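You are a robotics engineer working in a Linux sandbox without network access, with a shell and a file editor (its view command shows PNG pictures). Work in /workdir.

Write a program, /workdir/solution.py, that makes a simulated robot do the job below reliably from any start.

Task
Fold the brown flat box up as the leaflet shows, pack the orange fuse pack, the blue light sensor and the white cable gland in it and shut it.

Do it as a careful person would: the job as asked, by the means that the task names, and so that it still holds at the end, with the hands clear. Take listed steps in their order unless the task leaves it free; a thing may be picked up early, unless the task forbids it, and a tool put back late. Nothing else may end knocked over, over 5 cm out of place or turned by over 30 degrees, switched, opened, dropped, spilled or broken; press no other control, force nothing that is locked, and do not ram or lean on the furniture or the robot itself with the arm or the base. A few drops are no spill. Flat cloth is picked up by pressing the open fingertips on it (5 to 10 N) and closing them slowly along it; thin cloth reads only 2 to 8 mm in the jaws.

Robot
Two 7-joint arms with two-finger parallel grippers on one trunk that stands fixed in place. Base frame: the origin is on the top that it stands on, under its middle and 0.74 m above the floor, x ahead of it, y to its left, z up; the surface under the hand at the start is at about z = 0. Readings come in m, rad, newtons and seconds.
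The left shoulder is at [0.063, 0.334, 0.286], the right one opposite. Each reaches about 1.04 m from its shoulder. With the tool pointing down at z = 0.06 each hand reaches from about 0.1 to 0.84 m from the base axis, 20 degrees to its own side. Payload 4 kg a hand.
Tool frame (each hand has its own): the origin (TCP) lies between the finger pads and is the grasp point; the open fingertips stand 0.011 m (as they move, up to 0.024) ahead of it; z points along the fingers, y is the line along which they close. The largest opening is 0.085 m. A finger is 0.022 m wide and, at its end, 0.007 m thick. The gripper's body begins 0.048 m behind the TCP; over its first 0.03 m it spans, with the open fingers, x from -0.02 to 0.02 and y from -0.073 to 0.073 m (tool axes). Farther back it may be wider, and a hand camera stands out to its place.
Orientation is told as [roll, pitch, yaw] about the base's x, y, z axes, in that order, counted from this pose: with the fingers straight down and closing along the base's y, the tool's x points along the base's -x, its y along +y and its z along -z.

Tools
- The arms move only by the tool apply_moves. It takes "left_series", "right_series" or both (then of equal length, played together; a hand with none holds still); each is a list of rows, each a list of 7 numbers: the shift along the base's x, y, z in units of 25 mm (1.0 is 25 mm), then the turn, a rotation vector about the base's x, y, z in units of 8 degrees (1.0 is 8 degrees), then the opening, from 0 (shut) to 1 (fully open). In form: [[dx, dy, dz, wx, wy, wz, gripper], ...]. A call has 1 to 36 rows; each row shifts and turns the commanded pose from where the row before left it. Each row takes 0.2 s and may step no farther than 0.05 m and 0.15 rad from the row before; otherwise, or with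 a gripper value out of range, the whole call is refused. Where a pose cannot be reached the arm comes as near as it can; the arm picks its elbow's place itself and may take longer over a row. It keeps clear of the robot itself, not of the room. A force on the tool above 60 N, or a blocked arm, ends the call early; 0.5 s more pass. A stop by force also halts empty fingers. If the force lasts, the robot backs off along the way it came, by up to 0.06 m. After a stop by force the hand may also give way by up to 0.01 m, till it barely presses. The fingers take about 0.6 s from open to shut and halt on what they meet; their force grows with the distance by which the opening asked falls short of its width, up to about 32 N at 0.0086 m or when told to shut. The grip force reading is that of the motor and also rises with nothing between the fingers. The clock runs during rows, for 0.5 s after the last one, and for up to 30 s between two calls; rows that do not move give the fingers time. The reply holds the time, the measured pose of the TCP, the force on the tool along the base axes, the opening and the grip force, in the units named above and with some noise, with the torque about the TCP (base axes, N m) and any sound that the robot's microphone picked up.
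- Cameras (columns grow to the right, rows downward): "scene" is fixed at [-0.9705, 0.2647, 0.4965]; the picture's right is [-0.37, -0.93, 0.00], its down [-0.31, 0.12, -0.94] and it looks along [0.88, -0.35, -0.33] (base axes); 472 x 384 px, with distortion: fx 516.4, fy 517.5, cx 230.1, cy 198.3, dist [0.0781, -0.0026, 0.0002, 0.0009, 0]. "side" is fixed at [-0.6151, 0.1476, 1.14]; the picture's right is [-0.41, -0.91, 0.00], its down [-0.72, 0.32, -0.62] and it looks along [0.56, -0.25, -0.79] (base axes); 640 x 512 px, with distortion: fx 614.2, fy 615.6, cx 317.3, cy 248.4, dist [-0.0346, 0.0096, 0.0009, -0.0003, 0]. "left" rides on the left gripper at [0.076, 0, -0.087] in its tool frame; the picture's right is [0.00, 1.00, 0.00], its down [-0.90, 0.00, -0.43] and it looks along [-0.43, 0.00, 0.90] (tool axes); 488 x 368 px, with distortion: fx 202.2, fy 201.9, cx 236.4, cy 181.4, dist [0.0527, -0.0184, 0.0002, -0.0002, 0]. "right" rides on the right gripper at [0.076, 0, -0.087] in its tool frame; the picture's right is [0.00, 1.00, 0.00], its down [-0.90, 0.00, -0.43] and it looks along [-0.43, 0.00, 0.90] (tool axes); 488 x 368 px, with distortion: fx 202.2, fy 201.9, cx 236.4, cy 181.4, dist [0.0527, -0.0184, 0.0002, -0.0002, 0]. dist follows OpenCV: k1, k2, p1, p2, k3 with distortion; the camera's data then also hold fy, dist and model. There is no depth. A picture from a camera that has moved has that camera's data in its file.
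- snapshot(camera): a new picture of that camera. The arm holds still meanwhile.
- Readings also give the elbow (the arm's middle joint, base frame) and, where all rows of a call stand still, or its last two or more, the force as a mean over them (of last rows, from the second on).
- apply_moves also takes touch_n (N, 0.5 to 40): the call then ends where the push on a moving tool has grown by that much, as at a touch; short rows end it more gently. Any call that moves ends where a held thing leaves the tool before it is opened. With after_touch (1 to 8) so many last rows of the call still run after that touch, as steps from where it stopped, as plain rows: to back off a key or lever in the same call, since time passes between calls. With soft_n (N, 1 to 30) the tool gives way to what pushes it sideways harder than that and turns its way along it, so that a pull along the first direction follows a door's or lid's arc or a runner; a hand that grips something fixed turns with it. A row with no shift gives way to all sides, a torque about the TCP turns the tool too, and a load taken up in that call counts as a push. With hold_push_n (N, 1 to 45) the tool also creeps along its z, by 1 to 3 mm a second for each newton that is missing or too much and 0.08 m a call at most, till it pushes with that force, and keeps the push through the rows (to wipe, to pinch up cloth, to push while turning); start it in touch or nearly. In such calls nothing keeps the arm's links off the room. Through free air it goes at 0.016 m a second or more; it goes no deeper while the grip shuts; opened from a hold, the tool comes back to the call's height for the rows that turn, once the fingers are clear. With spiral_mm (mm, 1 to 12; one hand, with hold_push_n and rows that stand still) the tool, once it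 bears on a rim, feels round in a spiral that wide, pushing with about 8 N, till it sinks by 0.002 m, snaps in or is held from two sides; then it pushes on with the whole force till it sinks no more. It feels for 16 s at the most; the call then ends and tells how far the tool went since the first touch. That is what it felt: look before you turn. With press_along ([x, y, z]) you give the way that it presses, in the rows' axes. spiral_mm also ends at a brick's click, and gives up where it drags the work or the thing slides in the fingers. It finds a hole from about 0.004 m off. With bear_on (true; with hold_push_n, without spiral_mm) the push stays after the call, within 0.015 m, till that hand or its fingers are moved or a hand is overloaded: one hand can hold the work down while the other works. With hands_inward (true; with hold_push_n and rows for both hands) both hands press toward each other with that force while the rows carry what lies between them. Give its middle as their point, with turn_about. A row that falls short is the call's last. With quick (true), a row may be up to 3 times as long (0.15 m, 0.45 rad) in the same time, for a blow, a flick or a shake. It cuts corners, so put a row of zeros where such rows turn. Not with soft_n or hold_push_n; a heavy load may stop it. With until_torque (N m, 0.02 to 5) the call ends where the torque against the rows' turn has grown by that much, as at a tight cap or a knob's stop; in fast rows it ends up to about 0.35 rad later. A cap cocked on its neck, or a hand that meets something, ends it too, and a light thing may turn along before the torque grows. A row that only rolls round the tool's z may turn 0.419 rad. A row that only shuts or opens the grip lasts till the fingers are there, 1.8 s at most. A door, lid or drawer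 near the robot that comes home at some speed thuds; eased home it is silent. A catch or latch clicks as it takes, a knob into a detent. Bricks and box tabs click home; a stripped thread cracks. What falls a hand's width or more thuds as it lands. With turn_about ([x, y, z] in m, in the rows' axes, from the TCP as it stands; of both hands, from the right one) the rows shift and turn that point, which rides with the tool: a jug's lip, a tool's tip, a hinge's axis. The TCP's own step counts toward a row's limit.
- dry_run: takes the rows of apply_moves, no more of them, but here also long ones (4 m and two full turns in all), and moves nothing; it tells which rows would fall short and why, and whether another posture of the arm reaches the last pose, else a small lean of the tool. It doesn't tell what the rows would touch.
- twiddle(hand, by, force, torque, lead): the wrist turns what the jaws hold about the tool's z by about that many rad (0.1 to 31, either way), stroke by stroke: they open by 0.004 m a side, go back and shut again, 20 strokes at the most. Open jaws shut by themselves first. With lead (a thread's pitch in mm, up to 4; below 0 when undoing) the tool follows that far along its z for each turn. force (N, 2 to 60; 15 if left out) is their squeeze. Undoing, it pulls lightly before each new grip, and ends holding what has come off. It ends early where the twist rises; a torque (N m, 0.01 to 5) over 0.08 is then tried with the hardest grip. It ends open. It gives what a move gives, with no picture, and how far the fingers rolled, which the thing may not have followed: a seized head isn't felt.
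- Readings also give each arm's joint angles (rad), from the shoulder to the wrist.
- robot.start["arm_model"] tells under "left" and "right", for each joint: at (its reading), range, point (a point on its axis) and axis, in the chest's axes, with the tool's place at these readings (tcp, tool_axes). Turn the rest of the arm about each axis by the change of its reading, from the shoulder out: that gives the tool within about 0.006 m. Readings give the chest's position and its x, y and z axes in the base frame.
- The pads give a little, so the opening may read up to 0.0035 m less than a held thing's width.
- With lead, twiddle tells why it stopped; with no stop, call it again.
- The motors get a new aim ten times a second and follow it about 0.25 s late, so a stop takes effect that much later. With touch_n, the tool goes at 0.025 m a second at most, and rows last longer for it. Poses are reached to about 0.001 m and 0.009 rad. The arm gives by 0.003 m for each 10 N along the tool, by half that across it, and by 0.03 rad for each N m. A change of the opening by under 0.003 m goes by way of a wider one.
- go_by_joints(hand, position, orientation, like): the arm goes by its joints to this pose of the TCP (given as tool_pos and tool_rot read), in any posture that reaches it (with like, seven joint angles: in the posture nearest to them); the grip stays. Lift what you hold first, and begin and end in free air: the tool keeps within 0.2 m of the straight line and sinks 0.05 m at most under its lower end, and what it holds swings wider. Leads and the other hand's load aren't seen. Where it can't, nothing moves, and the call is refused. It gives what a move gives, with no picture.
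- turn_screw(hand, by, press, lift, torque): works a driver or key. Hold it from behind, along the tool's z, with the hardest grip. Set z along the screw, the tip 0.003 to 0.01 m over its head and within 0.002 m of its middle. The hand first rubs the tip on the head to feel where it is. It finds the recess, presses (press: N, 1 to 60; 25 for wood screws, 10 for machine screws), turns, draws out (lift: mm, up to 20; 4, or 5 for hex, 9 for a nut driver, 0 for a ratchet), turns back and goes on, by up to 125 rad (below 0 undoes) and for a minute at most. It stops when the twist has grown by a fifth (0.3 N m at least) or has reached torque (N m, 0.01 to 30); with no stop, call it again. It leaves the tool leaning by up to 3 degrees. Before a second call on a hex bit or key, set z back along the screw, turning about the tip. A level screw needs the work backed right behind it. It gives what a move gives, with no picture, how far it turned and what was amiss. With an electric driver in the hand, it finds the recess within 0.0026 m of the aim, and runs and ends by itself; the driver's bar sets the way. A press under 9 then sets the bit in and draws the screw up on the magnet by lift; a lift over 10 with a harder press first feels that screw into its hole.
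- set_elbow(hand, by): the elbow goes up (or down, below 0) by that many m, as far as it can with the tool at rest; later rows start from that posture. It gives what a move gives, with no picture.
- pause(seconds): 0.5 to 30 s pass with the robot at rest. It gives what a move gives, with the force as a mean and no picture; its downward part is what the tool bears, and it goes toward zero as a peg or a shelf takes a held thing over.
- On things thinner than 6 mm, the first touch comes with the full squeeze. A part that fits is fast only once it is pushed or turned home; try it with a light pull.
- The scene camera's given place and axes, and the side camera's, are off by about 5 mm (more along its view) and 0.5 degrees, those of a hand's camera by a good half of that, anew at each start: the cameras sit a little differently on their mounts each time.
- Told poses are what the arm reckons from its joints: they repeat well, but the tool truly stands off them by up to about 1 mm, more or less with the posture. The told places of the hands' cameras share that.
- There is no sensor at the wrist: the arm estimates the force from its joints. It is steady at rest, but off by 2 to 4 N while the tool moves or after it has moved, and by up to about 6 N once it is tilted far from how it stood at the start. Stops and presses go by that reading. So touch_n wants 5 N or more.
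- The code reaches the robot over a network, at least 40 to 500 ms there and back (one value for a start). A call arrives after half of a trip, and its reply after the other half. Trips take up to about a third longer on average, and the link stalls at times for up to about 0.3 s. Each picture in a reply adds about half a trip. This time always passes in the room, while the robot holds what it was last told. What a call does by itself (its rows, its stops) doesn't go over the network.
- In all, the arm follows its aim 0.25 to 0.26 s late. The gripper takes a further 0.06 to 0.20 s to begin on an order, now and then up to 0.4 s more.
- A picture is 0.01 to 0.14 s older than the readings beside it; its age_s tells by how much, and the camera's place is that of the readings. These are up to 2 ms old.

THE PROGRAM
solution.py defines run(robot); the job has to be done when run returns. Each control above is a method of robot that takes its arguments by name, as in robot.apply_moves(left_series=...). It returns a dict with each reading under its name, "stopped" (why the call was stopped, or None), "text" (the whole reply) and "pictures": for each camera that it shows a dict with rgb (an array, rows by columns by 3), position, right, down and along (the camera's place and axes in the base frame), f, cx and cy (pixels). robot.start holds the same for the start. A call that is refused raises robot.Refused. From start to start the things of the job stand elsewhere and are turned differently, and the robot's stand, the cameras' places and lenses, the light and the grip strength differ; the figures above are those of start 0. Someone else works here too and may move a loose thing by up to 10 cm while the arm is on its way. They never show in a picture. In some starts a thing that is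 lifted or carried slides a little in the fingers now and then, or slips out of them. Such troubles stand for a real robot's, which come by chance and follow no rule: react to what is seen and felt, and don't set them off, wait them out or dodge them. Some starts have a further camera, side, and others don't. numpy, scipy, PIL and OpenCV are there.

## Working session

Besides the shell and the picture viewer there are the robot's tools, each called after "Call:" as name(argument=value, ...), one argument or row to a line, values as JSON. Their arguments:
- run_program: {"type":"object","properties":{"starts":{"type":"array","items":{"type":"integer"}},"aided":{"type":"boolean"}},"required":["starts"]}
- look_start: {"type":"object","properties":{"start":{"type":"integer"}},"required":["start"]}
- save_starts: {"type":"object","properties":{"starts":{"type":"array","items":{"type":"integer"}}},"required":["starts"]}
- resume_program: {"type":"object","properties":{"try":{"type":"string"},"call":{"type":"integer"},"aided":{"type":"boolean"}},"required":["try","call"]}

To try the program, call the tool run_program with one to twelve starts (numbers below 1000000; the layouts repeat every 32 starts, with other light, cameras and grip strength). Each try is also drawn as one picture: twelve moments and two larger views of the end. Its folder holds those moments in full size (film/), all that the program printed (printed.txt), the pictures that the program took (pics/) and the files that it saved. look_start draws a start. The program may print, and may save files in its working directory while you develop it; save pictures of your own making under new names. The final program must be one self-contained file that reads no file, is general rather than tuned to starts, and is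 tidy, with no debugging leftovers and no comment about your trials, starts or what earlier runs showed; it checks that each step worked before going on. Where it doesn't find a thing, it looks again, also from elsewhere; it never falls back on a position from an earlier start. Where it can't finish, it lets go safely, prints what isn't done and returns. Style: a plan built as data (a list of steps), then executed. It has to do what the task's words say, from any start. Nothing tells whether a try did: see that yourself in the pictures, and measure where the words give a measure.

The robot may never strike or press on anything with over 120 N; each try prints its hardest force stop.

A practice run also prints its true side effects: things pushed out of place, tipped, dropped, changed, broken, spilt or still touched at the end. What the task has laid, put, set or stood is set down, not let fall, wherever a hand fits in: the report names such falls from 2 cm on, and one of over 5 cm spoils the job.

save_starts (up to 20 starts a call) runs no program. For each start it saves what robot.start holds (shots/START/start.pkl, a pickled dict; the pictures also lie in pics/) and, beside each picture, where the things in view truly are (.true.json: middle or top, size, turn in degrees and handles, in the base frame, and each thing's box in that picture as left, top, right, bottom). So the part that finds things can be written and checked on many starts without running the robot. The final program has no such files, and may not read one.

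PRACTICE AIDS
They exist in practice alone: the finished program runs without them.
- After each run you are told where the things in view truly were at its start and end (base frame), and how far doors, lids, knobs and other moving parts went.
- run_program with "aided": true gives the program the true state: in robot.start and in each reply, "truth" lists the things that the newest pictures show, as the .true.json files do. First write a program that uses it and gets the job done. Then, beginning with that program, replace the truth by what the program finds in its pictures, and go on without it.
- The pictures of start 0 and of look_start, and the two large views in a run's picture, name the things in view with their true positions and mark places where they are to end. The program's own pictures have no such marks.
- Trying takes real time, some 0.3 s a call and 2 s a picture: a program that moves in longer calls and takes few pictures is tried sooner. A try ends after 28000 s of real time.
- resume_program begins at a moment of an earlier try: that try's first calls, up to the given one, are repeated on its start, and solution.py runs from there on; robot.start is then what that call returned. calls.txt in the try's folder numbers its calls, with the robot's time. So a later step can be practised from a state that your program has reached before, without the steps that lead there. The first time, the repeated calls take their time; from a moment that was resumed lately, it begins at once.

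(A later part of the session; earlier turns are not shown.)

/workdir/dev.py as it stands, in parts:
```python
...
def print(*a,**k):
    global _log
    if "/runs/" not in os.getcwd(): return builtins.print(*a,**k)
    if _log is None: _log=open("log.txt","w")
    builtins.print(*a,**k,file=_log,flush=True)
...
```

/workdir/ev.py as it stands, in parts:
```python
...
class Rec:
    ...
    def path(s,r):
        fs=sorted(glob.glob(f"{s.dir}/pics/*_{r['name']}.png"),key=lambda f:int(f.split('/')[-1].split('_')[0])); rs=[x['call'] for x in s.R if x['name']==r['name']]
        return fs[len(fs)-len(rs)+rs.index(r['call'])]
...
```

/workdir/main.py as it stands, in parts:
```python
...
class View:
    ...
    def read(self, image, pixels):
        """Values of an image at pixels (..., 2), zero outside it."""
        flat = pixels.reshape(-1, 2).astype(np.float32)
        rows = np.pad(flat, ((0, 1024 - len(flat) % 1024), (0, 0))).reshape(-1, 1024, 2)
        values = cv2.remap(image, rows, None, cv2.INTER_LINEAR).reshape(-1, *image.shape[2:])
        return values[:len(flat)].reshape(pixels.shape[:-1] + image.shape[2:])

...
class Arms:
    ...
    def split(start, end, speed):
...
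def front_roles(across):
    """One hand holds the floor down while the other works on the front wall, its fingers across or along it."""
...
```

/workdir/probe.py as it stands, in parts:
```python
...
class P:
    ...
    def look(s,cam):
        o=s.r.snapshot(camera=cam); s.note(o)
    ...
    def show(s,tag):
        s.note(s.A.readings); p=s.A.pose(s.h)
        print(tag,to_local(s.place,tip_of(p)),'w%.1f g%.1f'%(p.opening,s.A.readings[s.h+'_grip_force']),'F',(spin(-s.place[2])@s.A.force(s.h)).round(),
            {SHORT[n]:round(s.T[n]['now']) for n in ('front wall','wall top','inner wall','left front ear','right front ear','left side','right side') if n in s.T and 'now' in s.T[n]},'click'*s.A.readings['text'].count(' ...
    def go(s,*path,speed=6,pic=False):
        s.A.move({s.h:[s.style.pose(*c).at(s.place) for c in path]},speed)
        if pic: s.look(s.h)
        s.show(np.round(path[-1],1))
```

```bash
cd /workdir && ./seg 063_start16 5 32 170 | tail -22; ./seg 063_start22 6 36 190 | tail -26
```

```text
 #137 t308 l[21.8 32 7 ] w0 F[ 8 6 31] Y=-423
 #138 t309 l[21.9 32 7.1] w0 F[ 2 -1 28]
 #139 t310 l[21.8 32 7.1] w0 F[ 1 -2 29]
 #140 t311 (lF[ 1 -2 30]) r[ -0.6 -205.8 71.4] w0 F[ 1 1 -1]
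 #141 t314 (lF[ 1 -2 29]) r[ -0.7 -206.2 7.3] w0 F[-0 2 -1]
 #142 t316 (lF[ 1 -2 29]) r[ 2.2 -199.2 2.8] w0 F[ 1 -11 -3]
 #143 t317 (lF[ 2 -0 30]) r[ 0.8 -198.8 4.1] w0 F[ 0 -14 -2]
 #144 t318 (lF[ 2 1 30]) r[ 0.9 -199 4.4] w0 F[ 0 -14 -1] X=361
 #145 t319 (lF[ 3 2 30]) r[ 0.9 -199.4 4.2] w0 F[ 0 -15 -1]
 #146 t320 (lF[ 4 4 32]) r[ 1.2 -199.4 4.7] w0 F[ -2 -15 -0] wt=2 iw=2 X=359
 #147 t323 (lF[ 4 4 32]) r[ 1 -184.7 37.9] w0 F[ -1 -12 5] wt=24 iw=21
 #148 t326 pause (lF[ 4 4 32]) (rF[ -1 -11 5])
 #149 t328 (lF[ 3 4 32]) r[ 3.8 -206.8 31.5] w0 F[-0 2 -1] wt=9 iw=8
 #150 t330 (lF[ 3 4 32]) r[ 2.8 -196.4 5 ] w0 F[-0 -6 0] wt=11 iw=9
 #151 t338 (lF[ 3 4 32]) r[ 1.9 -82 95.9] w0 F[ 1 -0 -1] fw=82 wt=18 iw=15 ls=86 lfe=89 rfe=89
 #152 t339 (lF[ 3 4 32]) r[ 1.7 -68.4 93.8] w0 F[ 0 -3 -2] fw=90 rfe=91
 #153 t341 pause (lF[ 3 4 32])
 #154 t349 (lF[ 2 4 31]) r[ 1.9 -71.9 60.6] w0 F[0 1 6] wt=58 iw=18 lfe=94 rfe=95
 #155 t350 (lF[ 2 4 31]) r[ 2.1 -71.9 55.5] w0 F[ 1 1 12] wt=75 iw=16
 #156 t353 pause (lF[ 2 4 31]) (rF[ 1 1 12]) wt=77
 #157 t356 (lF[ 2 3 31]) r[ 1.9 -47.6 44.3] w0 F[2 0 7] wt=97 iw=20 ls=90 lfe=91 rs=90 rfe=92
 #158 t362 pause (lF[ 2 3 31]) rfe=90
 #227 t520 r[ -30.4 -249.8 11 ] w60 F[ 1 -1 -0]
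 #228 t522 r[ -29.8 -249 7.5] w36 F[ 1 -1 -1]
 #229 t530 r[-139.8 232.7 51.1] w36 F[-0 -1 -0]
 #230 t535 r[-14.7 545.7 37 ] w36 F[-2 -1 -2]
 #231 t536 r[-15 545.8 21.8] w36 F[ 0 -1 -1]
 #232 t538 r[-15.2 545.9 8.6] w36 F[-1 -1 0]
 #233 t539 r[-15 546.4 10.3] w50 F[-1 -1 0]
 #234 t541 r[-14.8 546.4 35.4] w50 F[-2 -0 -0]
 #235 t542 r[-14.8 546.3 120 ] w50 F[-2 -2 -0]
 bring ease 0.83 box [166 161 180] [('r', 9, 0.24, 'z', [0.05, -0.42, -0.91], 'x', [0.0, 0.9, -0.4])]
 #236 t544 r[-15.1 545.9 118.1] w36 F[-2 -1 -0]
 #237 t547 go_by l[-156 95.3 276.2] w0 F[ 1 -2 2]
 #238 t549 go_by l[-373.1 -164.9 509.3] w0 F[ 0 -2 1]
 #239 t552 go_by r[-178.6 314.2 118.1] w36 F[-2 -0 -0]
 #240 t555 go_by r[-102.2 0.2 120.6] w36 F[-2 0 1]
 fit True n91 sh0.96 d2.3 moved [-0.9 0.4 -0.2] err [-1 0.6 -0.5]
 #242 t557 r[-101.7 -0.2 120.4] w36 F[-1 1 1]
 #243 t558 r[-99.2 0.2 75 ] w36 F[-1 1 1]
 #244 t561 r[-95.9 0.4 27.1] w36 F[-2 -0 1]
 #245 t562 r[-96.9 0.9 26.4] w3 F[-3 -0 1] X=230
 #246 t568 r[-97.8 -1.8 26.6] w3 F[-1 0 1] X=111 Y=147 yaw=-101
 #247 t569 r[-97.7 -1.6 26.9] w28 F[-1 1 1]
 #248 t572 r[-103.1 -1.7 119.9] w28 F[-0 1 1]
 fit True n77 sh0.90 d3.4 moved [ 2.2 -0.6 -0.3] err [ 1.1 -0.9 0.2]
 bring ease 0.66 box [ -24 183 -101] [('l', 24, 0.14, 'z', [-0.0, -0.45, -0.89], 'x', [0.0, 0.9, -0.5]), ('r', 6, 0.2, 'z', [-0.17, 0.56, -0.81], 'x', [-1.0, -0.1, 0.1])]
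 #250 t576 go_by r[136.2 13.4 89.5] w28 F[-2 -2 0]
```

```bash
cd /workdir && for d in runs/063_start* runs/057_start*; do r=${d#runs/}; echo -n "$r: "; ./seg $r 5 400 330 | grep -E "bring ease.*\), \(" | head -1 | sed 's/.*), (//' | tr -d '\n'; ./seg $r 5 400 200 | grep -E "pause" | sed -n '3p' | grep -oE "\([lr]F[^)]*\) \([lr]F[^)]*\)|\([lr]F[^)]*\)" | head -1; done; python - <<'EOF'
import glob
from PIL import Image
fs=sorted(glob.glob('/workdir/runs/063_start21/pics/*'),key=lambda f:int(f.split('/')[-1].split('_')[0]))
print(len(fs),fs[:3]); print(open('/workdir/runs/063_start21/calls.txt').read().split('\n')[190:196])
print(sorted(glob.glob('/workdir/runs/063_start21/film/*')))
EOF
```

```text
063_start1: 'r', 7, 0.12, 'z', [0.21, 0.0, -0.98], 'x', [0.0, -1.0, 0.0])](lF[ 1 6 28]) (rF[-1 -2 16])
063_start13: 'r', 7, 0.12, 'z', [0.21, 0.0, -0.98], 'x', [0.0, -1.0, 0.0])](lF[ 3 7 33]) (rF[-1 2 15])
063_start16: 'r', 7, 0.12, 'z', [0.21, 0.0, -0.98], 'x', [0.0, -1.0, 0.0])](lF[ 2 4 31]) (rF[ 1 1 12])
063_start19: 'r', 7, 0.12, 'z', [0.21, 0.0, -0.98], 'x', [0.0, -1.0, 0.0])](lF[ 1 5 29]) (rF[-3 -0 15])
063_start2: 'r', 7, 0.12, 'z', [0.21, 0.0, -0.98], 'x', [0.0, -1.0, 0.0])](lF[ 2 4 27]) (rF[ 0 0 14])
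063_start21: 'r', 4, 0.24, 'z', [0.42, 0.0, -0.91], 'x', [0.0, 1.0, 0.0])](lF[-1 6 26]) (rF[ 2 -10 40])
063_start22: 'r', 4, 0.24, 'z', [0.42, 0.0, -0.91], 'x', [0.0, 1.0, 0.0])](lF[ 0 2 28]) (rF[ 1 -1 11])
063_start4: 'r', 4, 0.19, 'z', [0.42, 0.0, -0.91], 'x', [0.0, 1.0, 0.0])](lF[ 1 4 27]) (rF[ 1 2 15])
063_start5: 'r', 6, 0.12, 'z', [-0.21, 0.0, -0.98], 'x', [0.0, -1.0, 0.0])](lF[ 2 6 31]) (rF[-0 1 17])
063_start8: 'r', 9, 0.24, 'z', [0.42, 0.0, -0.91], 'x', [0.0, -1.0, 0.0])](lF[-1 6 28]) (rF[ 1 1 16])
057_start1: 'r', 5, 0.04, 'z', [0.0, 0.0, -1.0], 'x', [0.0, -1.0, 0.0])](lF[ 1 6 29]) (rF[-2 1 18])
057_start10: 'r', 9, 0.22, 'z', [0.42, 0.0, -0.91], 'x', [0.0, -1.0, 0.0])](lF[ 1 5 30]) (rF[-0 -0 17])
057_start16: 057_start2: 'r', 5, 0.04, 'z', [0.0, 0.0, -1.0], 'x', [0.0, -1.0, 0.0])](lF[ 2 3 32]) (rF[-3 1 17])
057_start21: 'l', 5, 0.11, 'z', [0.0, 0.0, -1.0], 'x', [0.0, -1.0, 0.0])](lF[ 3 -4 21]) (rF[-1 6 34])
057_start22: 'r', 4, 0.28, 'z', [0.42, 0.0, -0.91], 'x', [0.0, 1.0, 0.0])](lF[ 1 3 26])
057_start3: 'r', 7, 0.12, 'z', [0.21, 0.0, -0.98], 'x', [0.0, -1.0, 0.0])](lF[ 5 6 29]) (rF[-0 1 16])
057_start31: 'l', 5, 0.05, 'z', [0.0, 0.0, -1.0], 'x', [0.0, -1.0, 0.0])](lF[ 3 -2 15]) (rF[-2 4 30])
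057_start7: 'r', 5, 0.04, 'z', [0.0, 0.0, -1.0], 'x', [0.0, -1.0, 0.0])](lF[-1 5 28]) (rF[-1 1 20])
057_start8: 'r', 9, 0.24, 'z', [0.42, 0.0, -0.91], 'x', [0.0, -1.0, 0.0])](lF[ 1 6 26]) (rF[-1 1 12])
168 ['/workdir/runs/063_start21/pics/000_scene.png', '/workdir/runs/063_start21/pics/000_left.json', '/workdir/runs/063_start21/pics/000_left.png']
['191 380.8 s pause', '192 388.6 s apply_moves', '193 389.5 s apply_moves', '194 392.1 s pause', '195 395.4 s apply_moves', '196 401.0 s pause']
['/workdir/runs/063_start21/film/00_0s.png', '/workdir/runs/063_start21/film/01_43s.png', '/workdir/runs/063_start21/film/02_68s.png', '/workdir/runs/063_start21/film/03_107s.png', '/workdir/runs/063_start21/film/04_155s.png', '/workdir/runs/063_start21/film/05_219s.png', '/workdir/runs/063_start21/film/06_279s.png', '/workdir/runs/063_start21/film/07_389s.png', '/workdir/runs/063_start21/film/08_512s.png', '/workdir/runs/063_start21/film/09_649s.png', '/workdir/runs/063_start21/film/10_700s.png', '/workdir/runs/063_start21/film/11_783s.png']
```

```bash
cd /workdir && python - <<'EOF'
from PIL import Image
im=Image.open('/workdir/runs/063_start21/film/07_389s.png'); print(im.size); im.convert('RGB').save('/workdir/pics/s.png')
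EOF
./seg 063_start22 5 60 170 | grep -A9 -E "fw=8[0-9]" | head -12;  ./seg 063_start4 5 60 170 | grep -A9 -E "fw=8[0-9]" | head -12
```

```text
(640, 400)
 #207 t462 (lF[-1 3 27]) r[ 1.7 -81.8 96.9] w0 F[ 0 -2 2] fw=82 wt=22 iw=9 lfe=89 rfe=89
 #208 t463 (lF[-1 3 27]) r[ 2 -66.9 95 ] w0 F[ 0 -4 1] fw=90
 #209 t466 pause (lF[-0 3 27])
 #210 t474 (lF[-0 3 28]) r[ 2.2 -71.3 62.6] w0 F[-0 -2 8] wt=58 iw=12 rfe=93
 #211 t475 (lF[-0 3 28]) r[ 2 -70.3 56 ] w0 F[ 1 -1 12] wt=78
 #212 t478 pause (lF[ 0 2 28]) (rF[ 1 -1 11]) wt=81 iw=10
 #213 t482 (lF[ 0 2 28]) r[ 1.8 -47.5 46.6] w0 F[-0 -2 10] wt=97 iw=14 ls=90 lfe=91 rs=90
 #214 t487 pause (lF[ 0 2 28]) (rF[-1 -1 10]) rfe=90
 #215 t491 (lF[ 0 2 28]) r[ 3.5 -142 119.3] w0 F[0 0 1] fw=52 wt=56 iw=4 ls=88 lfe=87 rs=88 rfe=86
 #216 t492 l[21 28.1 11.8] w0 F[-0 -3 -1] Y=-4
 #176 t396 (lF[ 3 5 28]) r[ 5.9 -82 97.3] w0 F[2 0 0] fw=83 wt=12 iw=19 ls=87 lfe=89
 #177 t397 (lF[ 2 5 28]) r[ 5.8 -67.1 95.5] w0 F[ 1 -2 0] fw=90 wt=14
 #178 t400 pause (lF[ 2 5 28])
 #179 t408 (lF[ 1 4 27]) r[ 5.9 -70.4 60.6] w0 F[ 1 -0 6] wt=57 iw=24 lfe=92 rfe=92
 #180 t409 (lF[ 1 4 27]) r[ 5.7 -70.1 55.9] w0 F[ 2 2 16] wt=76 iw=18
 #181 t411 pause (lF[ 1 4 27]) (rF[ 1 2 15]) wt=79 iw=16
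 #182 t415 (lF[ 1 4 28]) r[ 5.8 -45.4 44.1] w0 F[2 2 7] wt=96 iw=22 ls=90 rs=90
 #183 t421 pause (lF[ 1 4 28])
 #184 t424 (lF[ 1 4 28]) r[ 9.2 -141.2 119.2] w0 F[ 1 1 -0] fw=52 wt=56 iw=12 lfe=87 rs=88 rfe=89 Y=-395
 #185 t426 l[23.7 29.7 11.3] w0 F[1 0 1] X=287 Y=-392
```

View /workdir/pics/s.png

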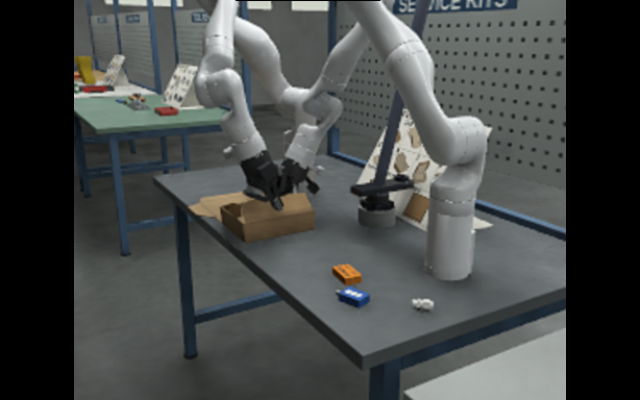

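```bash
cd /workdir && cat > solution.py <<'EOF'
import sys; sys.path.insert(0,'/workdir')
from probe import *
def run(robot):
    p=P(robot,'right',front_roles(False)[1],LIFT[-1])
    for r,z in ((112,88),(112,70),(100,70),(88,71),(82,71),(76,71),(70,67),(64,64),(61,54)):
        p.go((r-132.6,z),speed=4); p.T={}; p.look('scene'); p.look('right'); p.look('left'); p.show('    ')
EOF
```

```text
(no output)
```

Call:
resume_program(
  try="063_start21",
  call=191,
  aided=true,
)

```text
start 21: the program ran to its end; ended at 396 s after 38 calls; force stops 0; side effects: kit box is still touched; kit box inner is still touched; picture: runs/064_start21/film.png
truly, at the start (base frame, m): brown flat box middle [0.184, -0.015, 0.002], turned -177.0 degrees; orange fuse pack middle [0.264, 0.251, 0.009], turned -97.0 degrees; brown flat box inside top [0.184, -0.017, 0.003], turned -177.0 degrees; blue light sensor middle [0.311, 0.338, 0.009], turned -70.0 degrees; white cable gland middle [0.159, 0.192, 0.01], turned 142.0 degrees; brown flat box left side middle [0.306, -0.008, 0.002], turned to 0.0 degrees (shut 90.0, open 0.0); brown flat box left front ear middle [0.299, 0.1, 0.002], turned to -0.0 degrees (shut 90.0, open 0.0); brown flat box left back ear middle [0.312, -0.114, 0.002], turned to 0.0 degrees (shut 90.0, open 0.0); brown flat box front wall middle [0.177, 0.092, 0.002], turned to -0.0 degrees (shut 90.0, open 0.0); brown flat box wall top middle [0.176, 0.121, 0.002], turned to -0.0 degrees (shut 90.0, open 0.0); brown flat box inner wall middle [0.174, 0.149, 0.002], turned to -0.0 degrees (shut 90.0, open 0.0); brown flat box back wall middle [0.19, -0.122, 0.002], turned to -0.0 degrees (shut 90.0, open 0.0); brown flat box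 left lid wing middle [0.308, -0.22, 0.002], turned to 0.0 degrees (shut 90.0, open 0.0)
truly, at the end (base frame, m): brown flat box middle [0.273, -0.116, 0.001], turned 179.0 degrees; orange fuse pack middle [0.264, 0.251, 0.009], turned -97.0 degrees; brown flat box inside top [0.273, -0.118, 0.003], turned 179.0 degrees; blue light sensor middle [0.311, 0.338, 0.009], turned -70.0 degrees; white cable gland middle [0.216, 0.434, 0.01], turned 136.0 degrees; brown flat box inner wall middle [0.273, -0.059, 0.075], turned to 13.8 degrees (shut 90.0, open 0.0); brown flat box wall top middle [0.274, -0.038, 0.055], turned to 32.7 degrees (shut 90.0, open 0.0); brown flat box right back ear middle [0.202, -0.194, 0.029], turned to 89.9 degrees (shut 90.0, open 0.0); brown flat box front wall middle [0.274, -0.035, 0.027], turned to 91.4 degrees (shut 90.0, open 0.0); brown flat box right side middle [0.174, -0.115, 0.027], turned to 85.2 degrees (shut 90.0, open 0.0); brown flat box left front ear middle [0.344, -0.046, 0.03], turned to 103.6 degrees (shut 90.0, open 0.0); brown flat box back wall middle [0.271, -0.224, 0.001], turned to 0.1 degrees (shut 90.0, open 0.0); brown flat box right front ear middle [0.203, -0.046, 0.029], turned to 106.6 degrees (shut 90.0, open 0.0); brown flat box left back ear middle [0.342, -0.198, 0.03], turned to 85.1 degrees (shut 90.0, open 0.0); brown flat box left side middle [0.372, -0.118, 0.027], turned to 84.5 degrees (shut 90.0, open 0.0); brown flat box lid middle [0.27, -0.326, 0.002], turned to -0.1 degrees (shut 90.0, open 0.0)
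truly, parts that move: brown flat box left side turns from 90 (shut) to 0 (open) degrees: 0 at the start, 0 to 150 on the way, 84.5 at the end; brown flat box left front ear turns from 90 (shut) to 0 (open) degrees: -0 at the start, -33.4 to 145.8 on the way, 103.6 at the end; brown flat box left back ear turns from 90 (shut) to 0 (open) degrees: 0 at the start, -33.8 to 146.8 on the way, 85.1 at the end; brown flat box front wall turns from 90 (shut) to 0 (open) degrees: -0 at the start, -0.3 to 91.4 on the way, 91.4 at the end; brown flat box wall top turns from 90 (shut) to 0 (open) degrees: -0 at the start, -0.1 to 32.7 on the way, 32.7 at the end; brown flat box inner wall turns from 90 (shut) to 0 (open) degrees: -0 at the start, -0 to 20.1 on the way, 13.8 at the end; brown flat box back wall turns from 90 (shut) to 0 (open) degrees: -0 at the start, -0 to 0.1 on the way, 0.1 at the end; brown flat box left lid wing turns from 90 (shut) to 0 (open) degrees: 0 at the start, 0 to 0.1 on the way, 0.1 at the end
-68.3  95.4] w0.0 g31.7 F [-1. -3.  2.] {'fw': 90, 'wt': 18, 'iw': 15, 'lfe': 91, 'rfe': 90, 'ls': 86, 'rs': 86}  
[-20.6  88. ] [   1.3 -122.1   92.3] w0.0 g31.7 F [-1.  1.  1.] {'fw': 65, 'wt': 11, 'iw': 9, 'lfe': 86, 'rfe': 86, 'ls': 86, 'rs': 86}  
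     [   1.3 -122.1   92.3] w0.0 g31.7 F [-1.  1.  1.] {'fw': 65, 'wt': 11, 'iw': 9, 'lfe': 86, 'rfe': 86, 'ls': 86, 'rs': 86}  
[-20.6  70. ] [   1.1 -122.9   76. ] w0.0 g28.9 F [ 1. -1.  5.] {'fw': 64, 'wt': 11, 'iw': 10, 'lfe': 86, 'rfe': 86, 'ls': 85, 'rs': 86}  
     [   1.1 -122.9   76. ] w0.0 g28.9 F [ 1. -1.  5.] {'fw': 64, 'wt': 11, 'iw': 10, 'lfe': 86, 'rfe': 86, 'ls': 85, 'rs': 86}  
[-32.6  70. ] [   0.9 -113.2   78.5] w0.0 g29.2 F [ 0. -4.  9.] {'fw': 70, 'wt': 12, 'iw': 9, 'lfe': 87, 'rfe': 87, 'ls': 85, 'rs': 86}  
     [   0.9 -113.2   78.5] w0.0 g29.2 F [ 0. -4.  9.] {'fw': 70, 'wt': 12, 'iw': 9, 'lfe': 87, 'rfe': 87, 'ls': 85, 'rs': 86}  
[-44.6  71. ] [   0.8 -102.1   80.8] w0.0 g28.7 F [-0. -6. 15.] {'fw': 81, 'wt': 7, 'iw': 3, 'lfe': 88, 'rfe': 88, 'ls': 85, 'rs': 86}  
     [   0.8 -102.1   80.8] w0.0 g28.7 F [-0. -6. 15.] {'fw': 81, 'wt': 7, 'iw': 3, 'lfe': 88, 'rfe': 88, 'ls': 85, 'rs': 86}  
[-50.6  71. ] [  0.9 -95.6  81.4] w0.0 g29.0 F [ 0. -3. 16.] {'fw': 88, 'wt': 4, 'iw': 0, 'lfe': 89, 'rfe': 89, 'ls': 85, 'rs': 86}  
     [  0.9 -95.6  81.4] w0.0 g29.0 F [ 0. -3. 16.] {'fw': 88, 'wt': 4, 'iw': 0, 'lfe': 89, 'rfe': 89, 'ls': 85, 'rs': 86}  
[-56.6  71. ] [  1.3 -86.4  75. ] w0.0 g31.7 F [-1. -2.  1.] {'fw': 90, 'wt': 13, 'iw': 9, 'lfe': 90, 'rfe': 90, 'ls': 85, 'rs': 86}  
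     [  1.3 -86.4  75. ] w0.0 g31.7 F [-1. -2.  1.] {'fw': 90, 'wt': 13, 'iw': 9, 'lfe': 90, 'rfe': 90, 'ls': 85, 'rs': 86}  
[-62.6  67. ] [  1.5 -82.4  73.5] w0.0 g30.8 F [-2. -4.  5.] {'fw': 91, 'wt': 19, 'iw': 13, 'lfe': 91, 'rfe': 91, 'ls': 85, 'rs': 86}  
     [  1.5 -82.4  73.5] w0.0 g30.8 F [-2. -4.  5.] {'fw': 91, 'wt': 19, 'iw': 13, 'lfe': 91, 'rfe': 91, 'ls': 85, 'rs': 86}  
[-68.6  64. ] [  1.5 -77.4  70.7] w0.0 g30.8 F [ 1. -6.  6.] {'fw': 91, 'wt': 29, 'iw': 17, 'lfe': 104, 'rfe': 106, 'ls': 85, 'rs': 85}  
     [  1.5 -77.4  70.7] w0.0 g30.8 F [ 1. -6.  6.] {'fw': 91, 'wt': 29, 'iw': 17, 'lfe': 104, 'rfe': 106, 'ls': 85, 'rs': 85}  
[-71.6  54. ] [  1.7 -76.6  70. ] w0.0 g28.9 F [ 2. -6. 28.] {'fw': 91, 'wt': 33, 'iw': 14, 'lfe': 104, 'rfe': 107, 'ls': 84, 'rs': 85}  
     [  1.7 -76.6  70. ] w0.0 g28.9 F [ 2. -6. 28.] {'fw': 91, 'wt': 33, 'iw': 14, 'lfe': 104, 'rfe': 107, 'ls': 84, 'rs': 85}
```

```bash
cd /workdir && python - <<'EOF'
import glob
from PIL import Image
def fs(c): return sorted(glob.glob(f'/workdir/runs/064_start21/pics/*_{c}.png'),key=lambda f:int(f.split('/')[-1].split('_')[0]))
R,L,S=fs('right'),fs('left'),fs('scene'); print(len(R),len(L),len(S))
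W=Image.new('RGB',(1464,736))
for j,k in enumerate((-5,-1)):
    for i,F in enumerate((R,L)): W.paste(Image.open(F[k]).convert('RGB'),(488*i,368*j))
    W.paste(Image.open(S[k]).convert('RGB').crop((170,150,400,325)).resize((488,368),Image.LANCZOS),(976,368*j))
W.save('/workdir/pics/s.png')
EOF
```

```text
10 9 10
```

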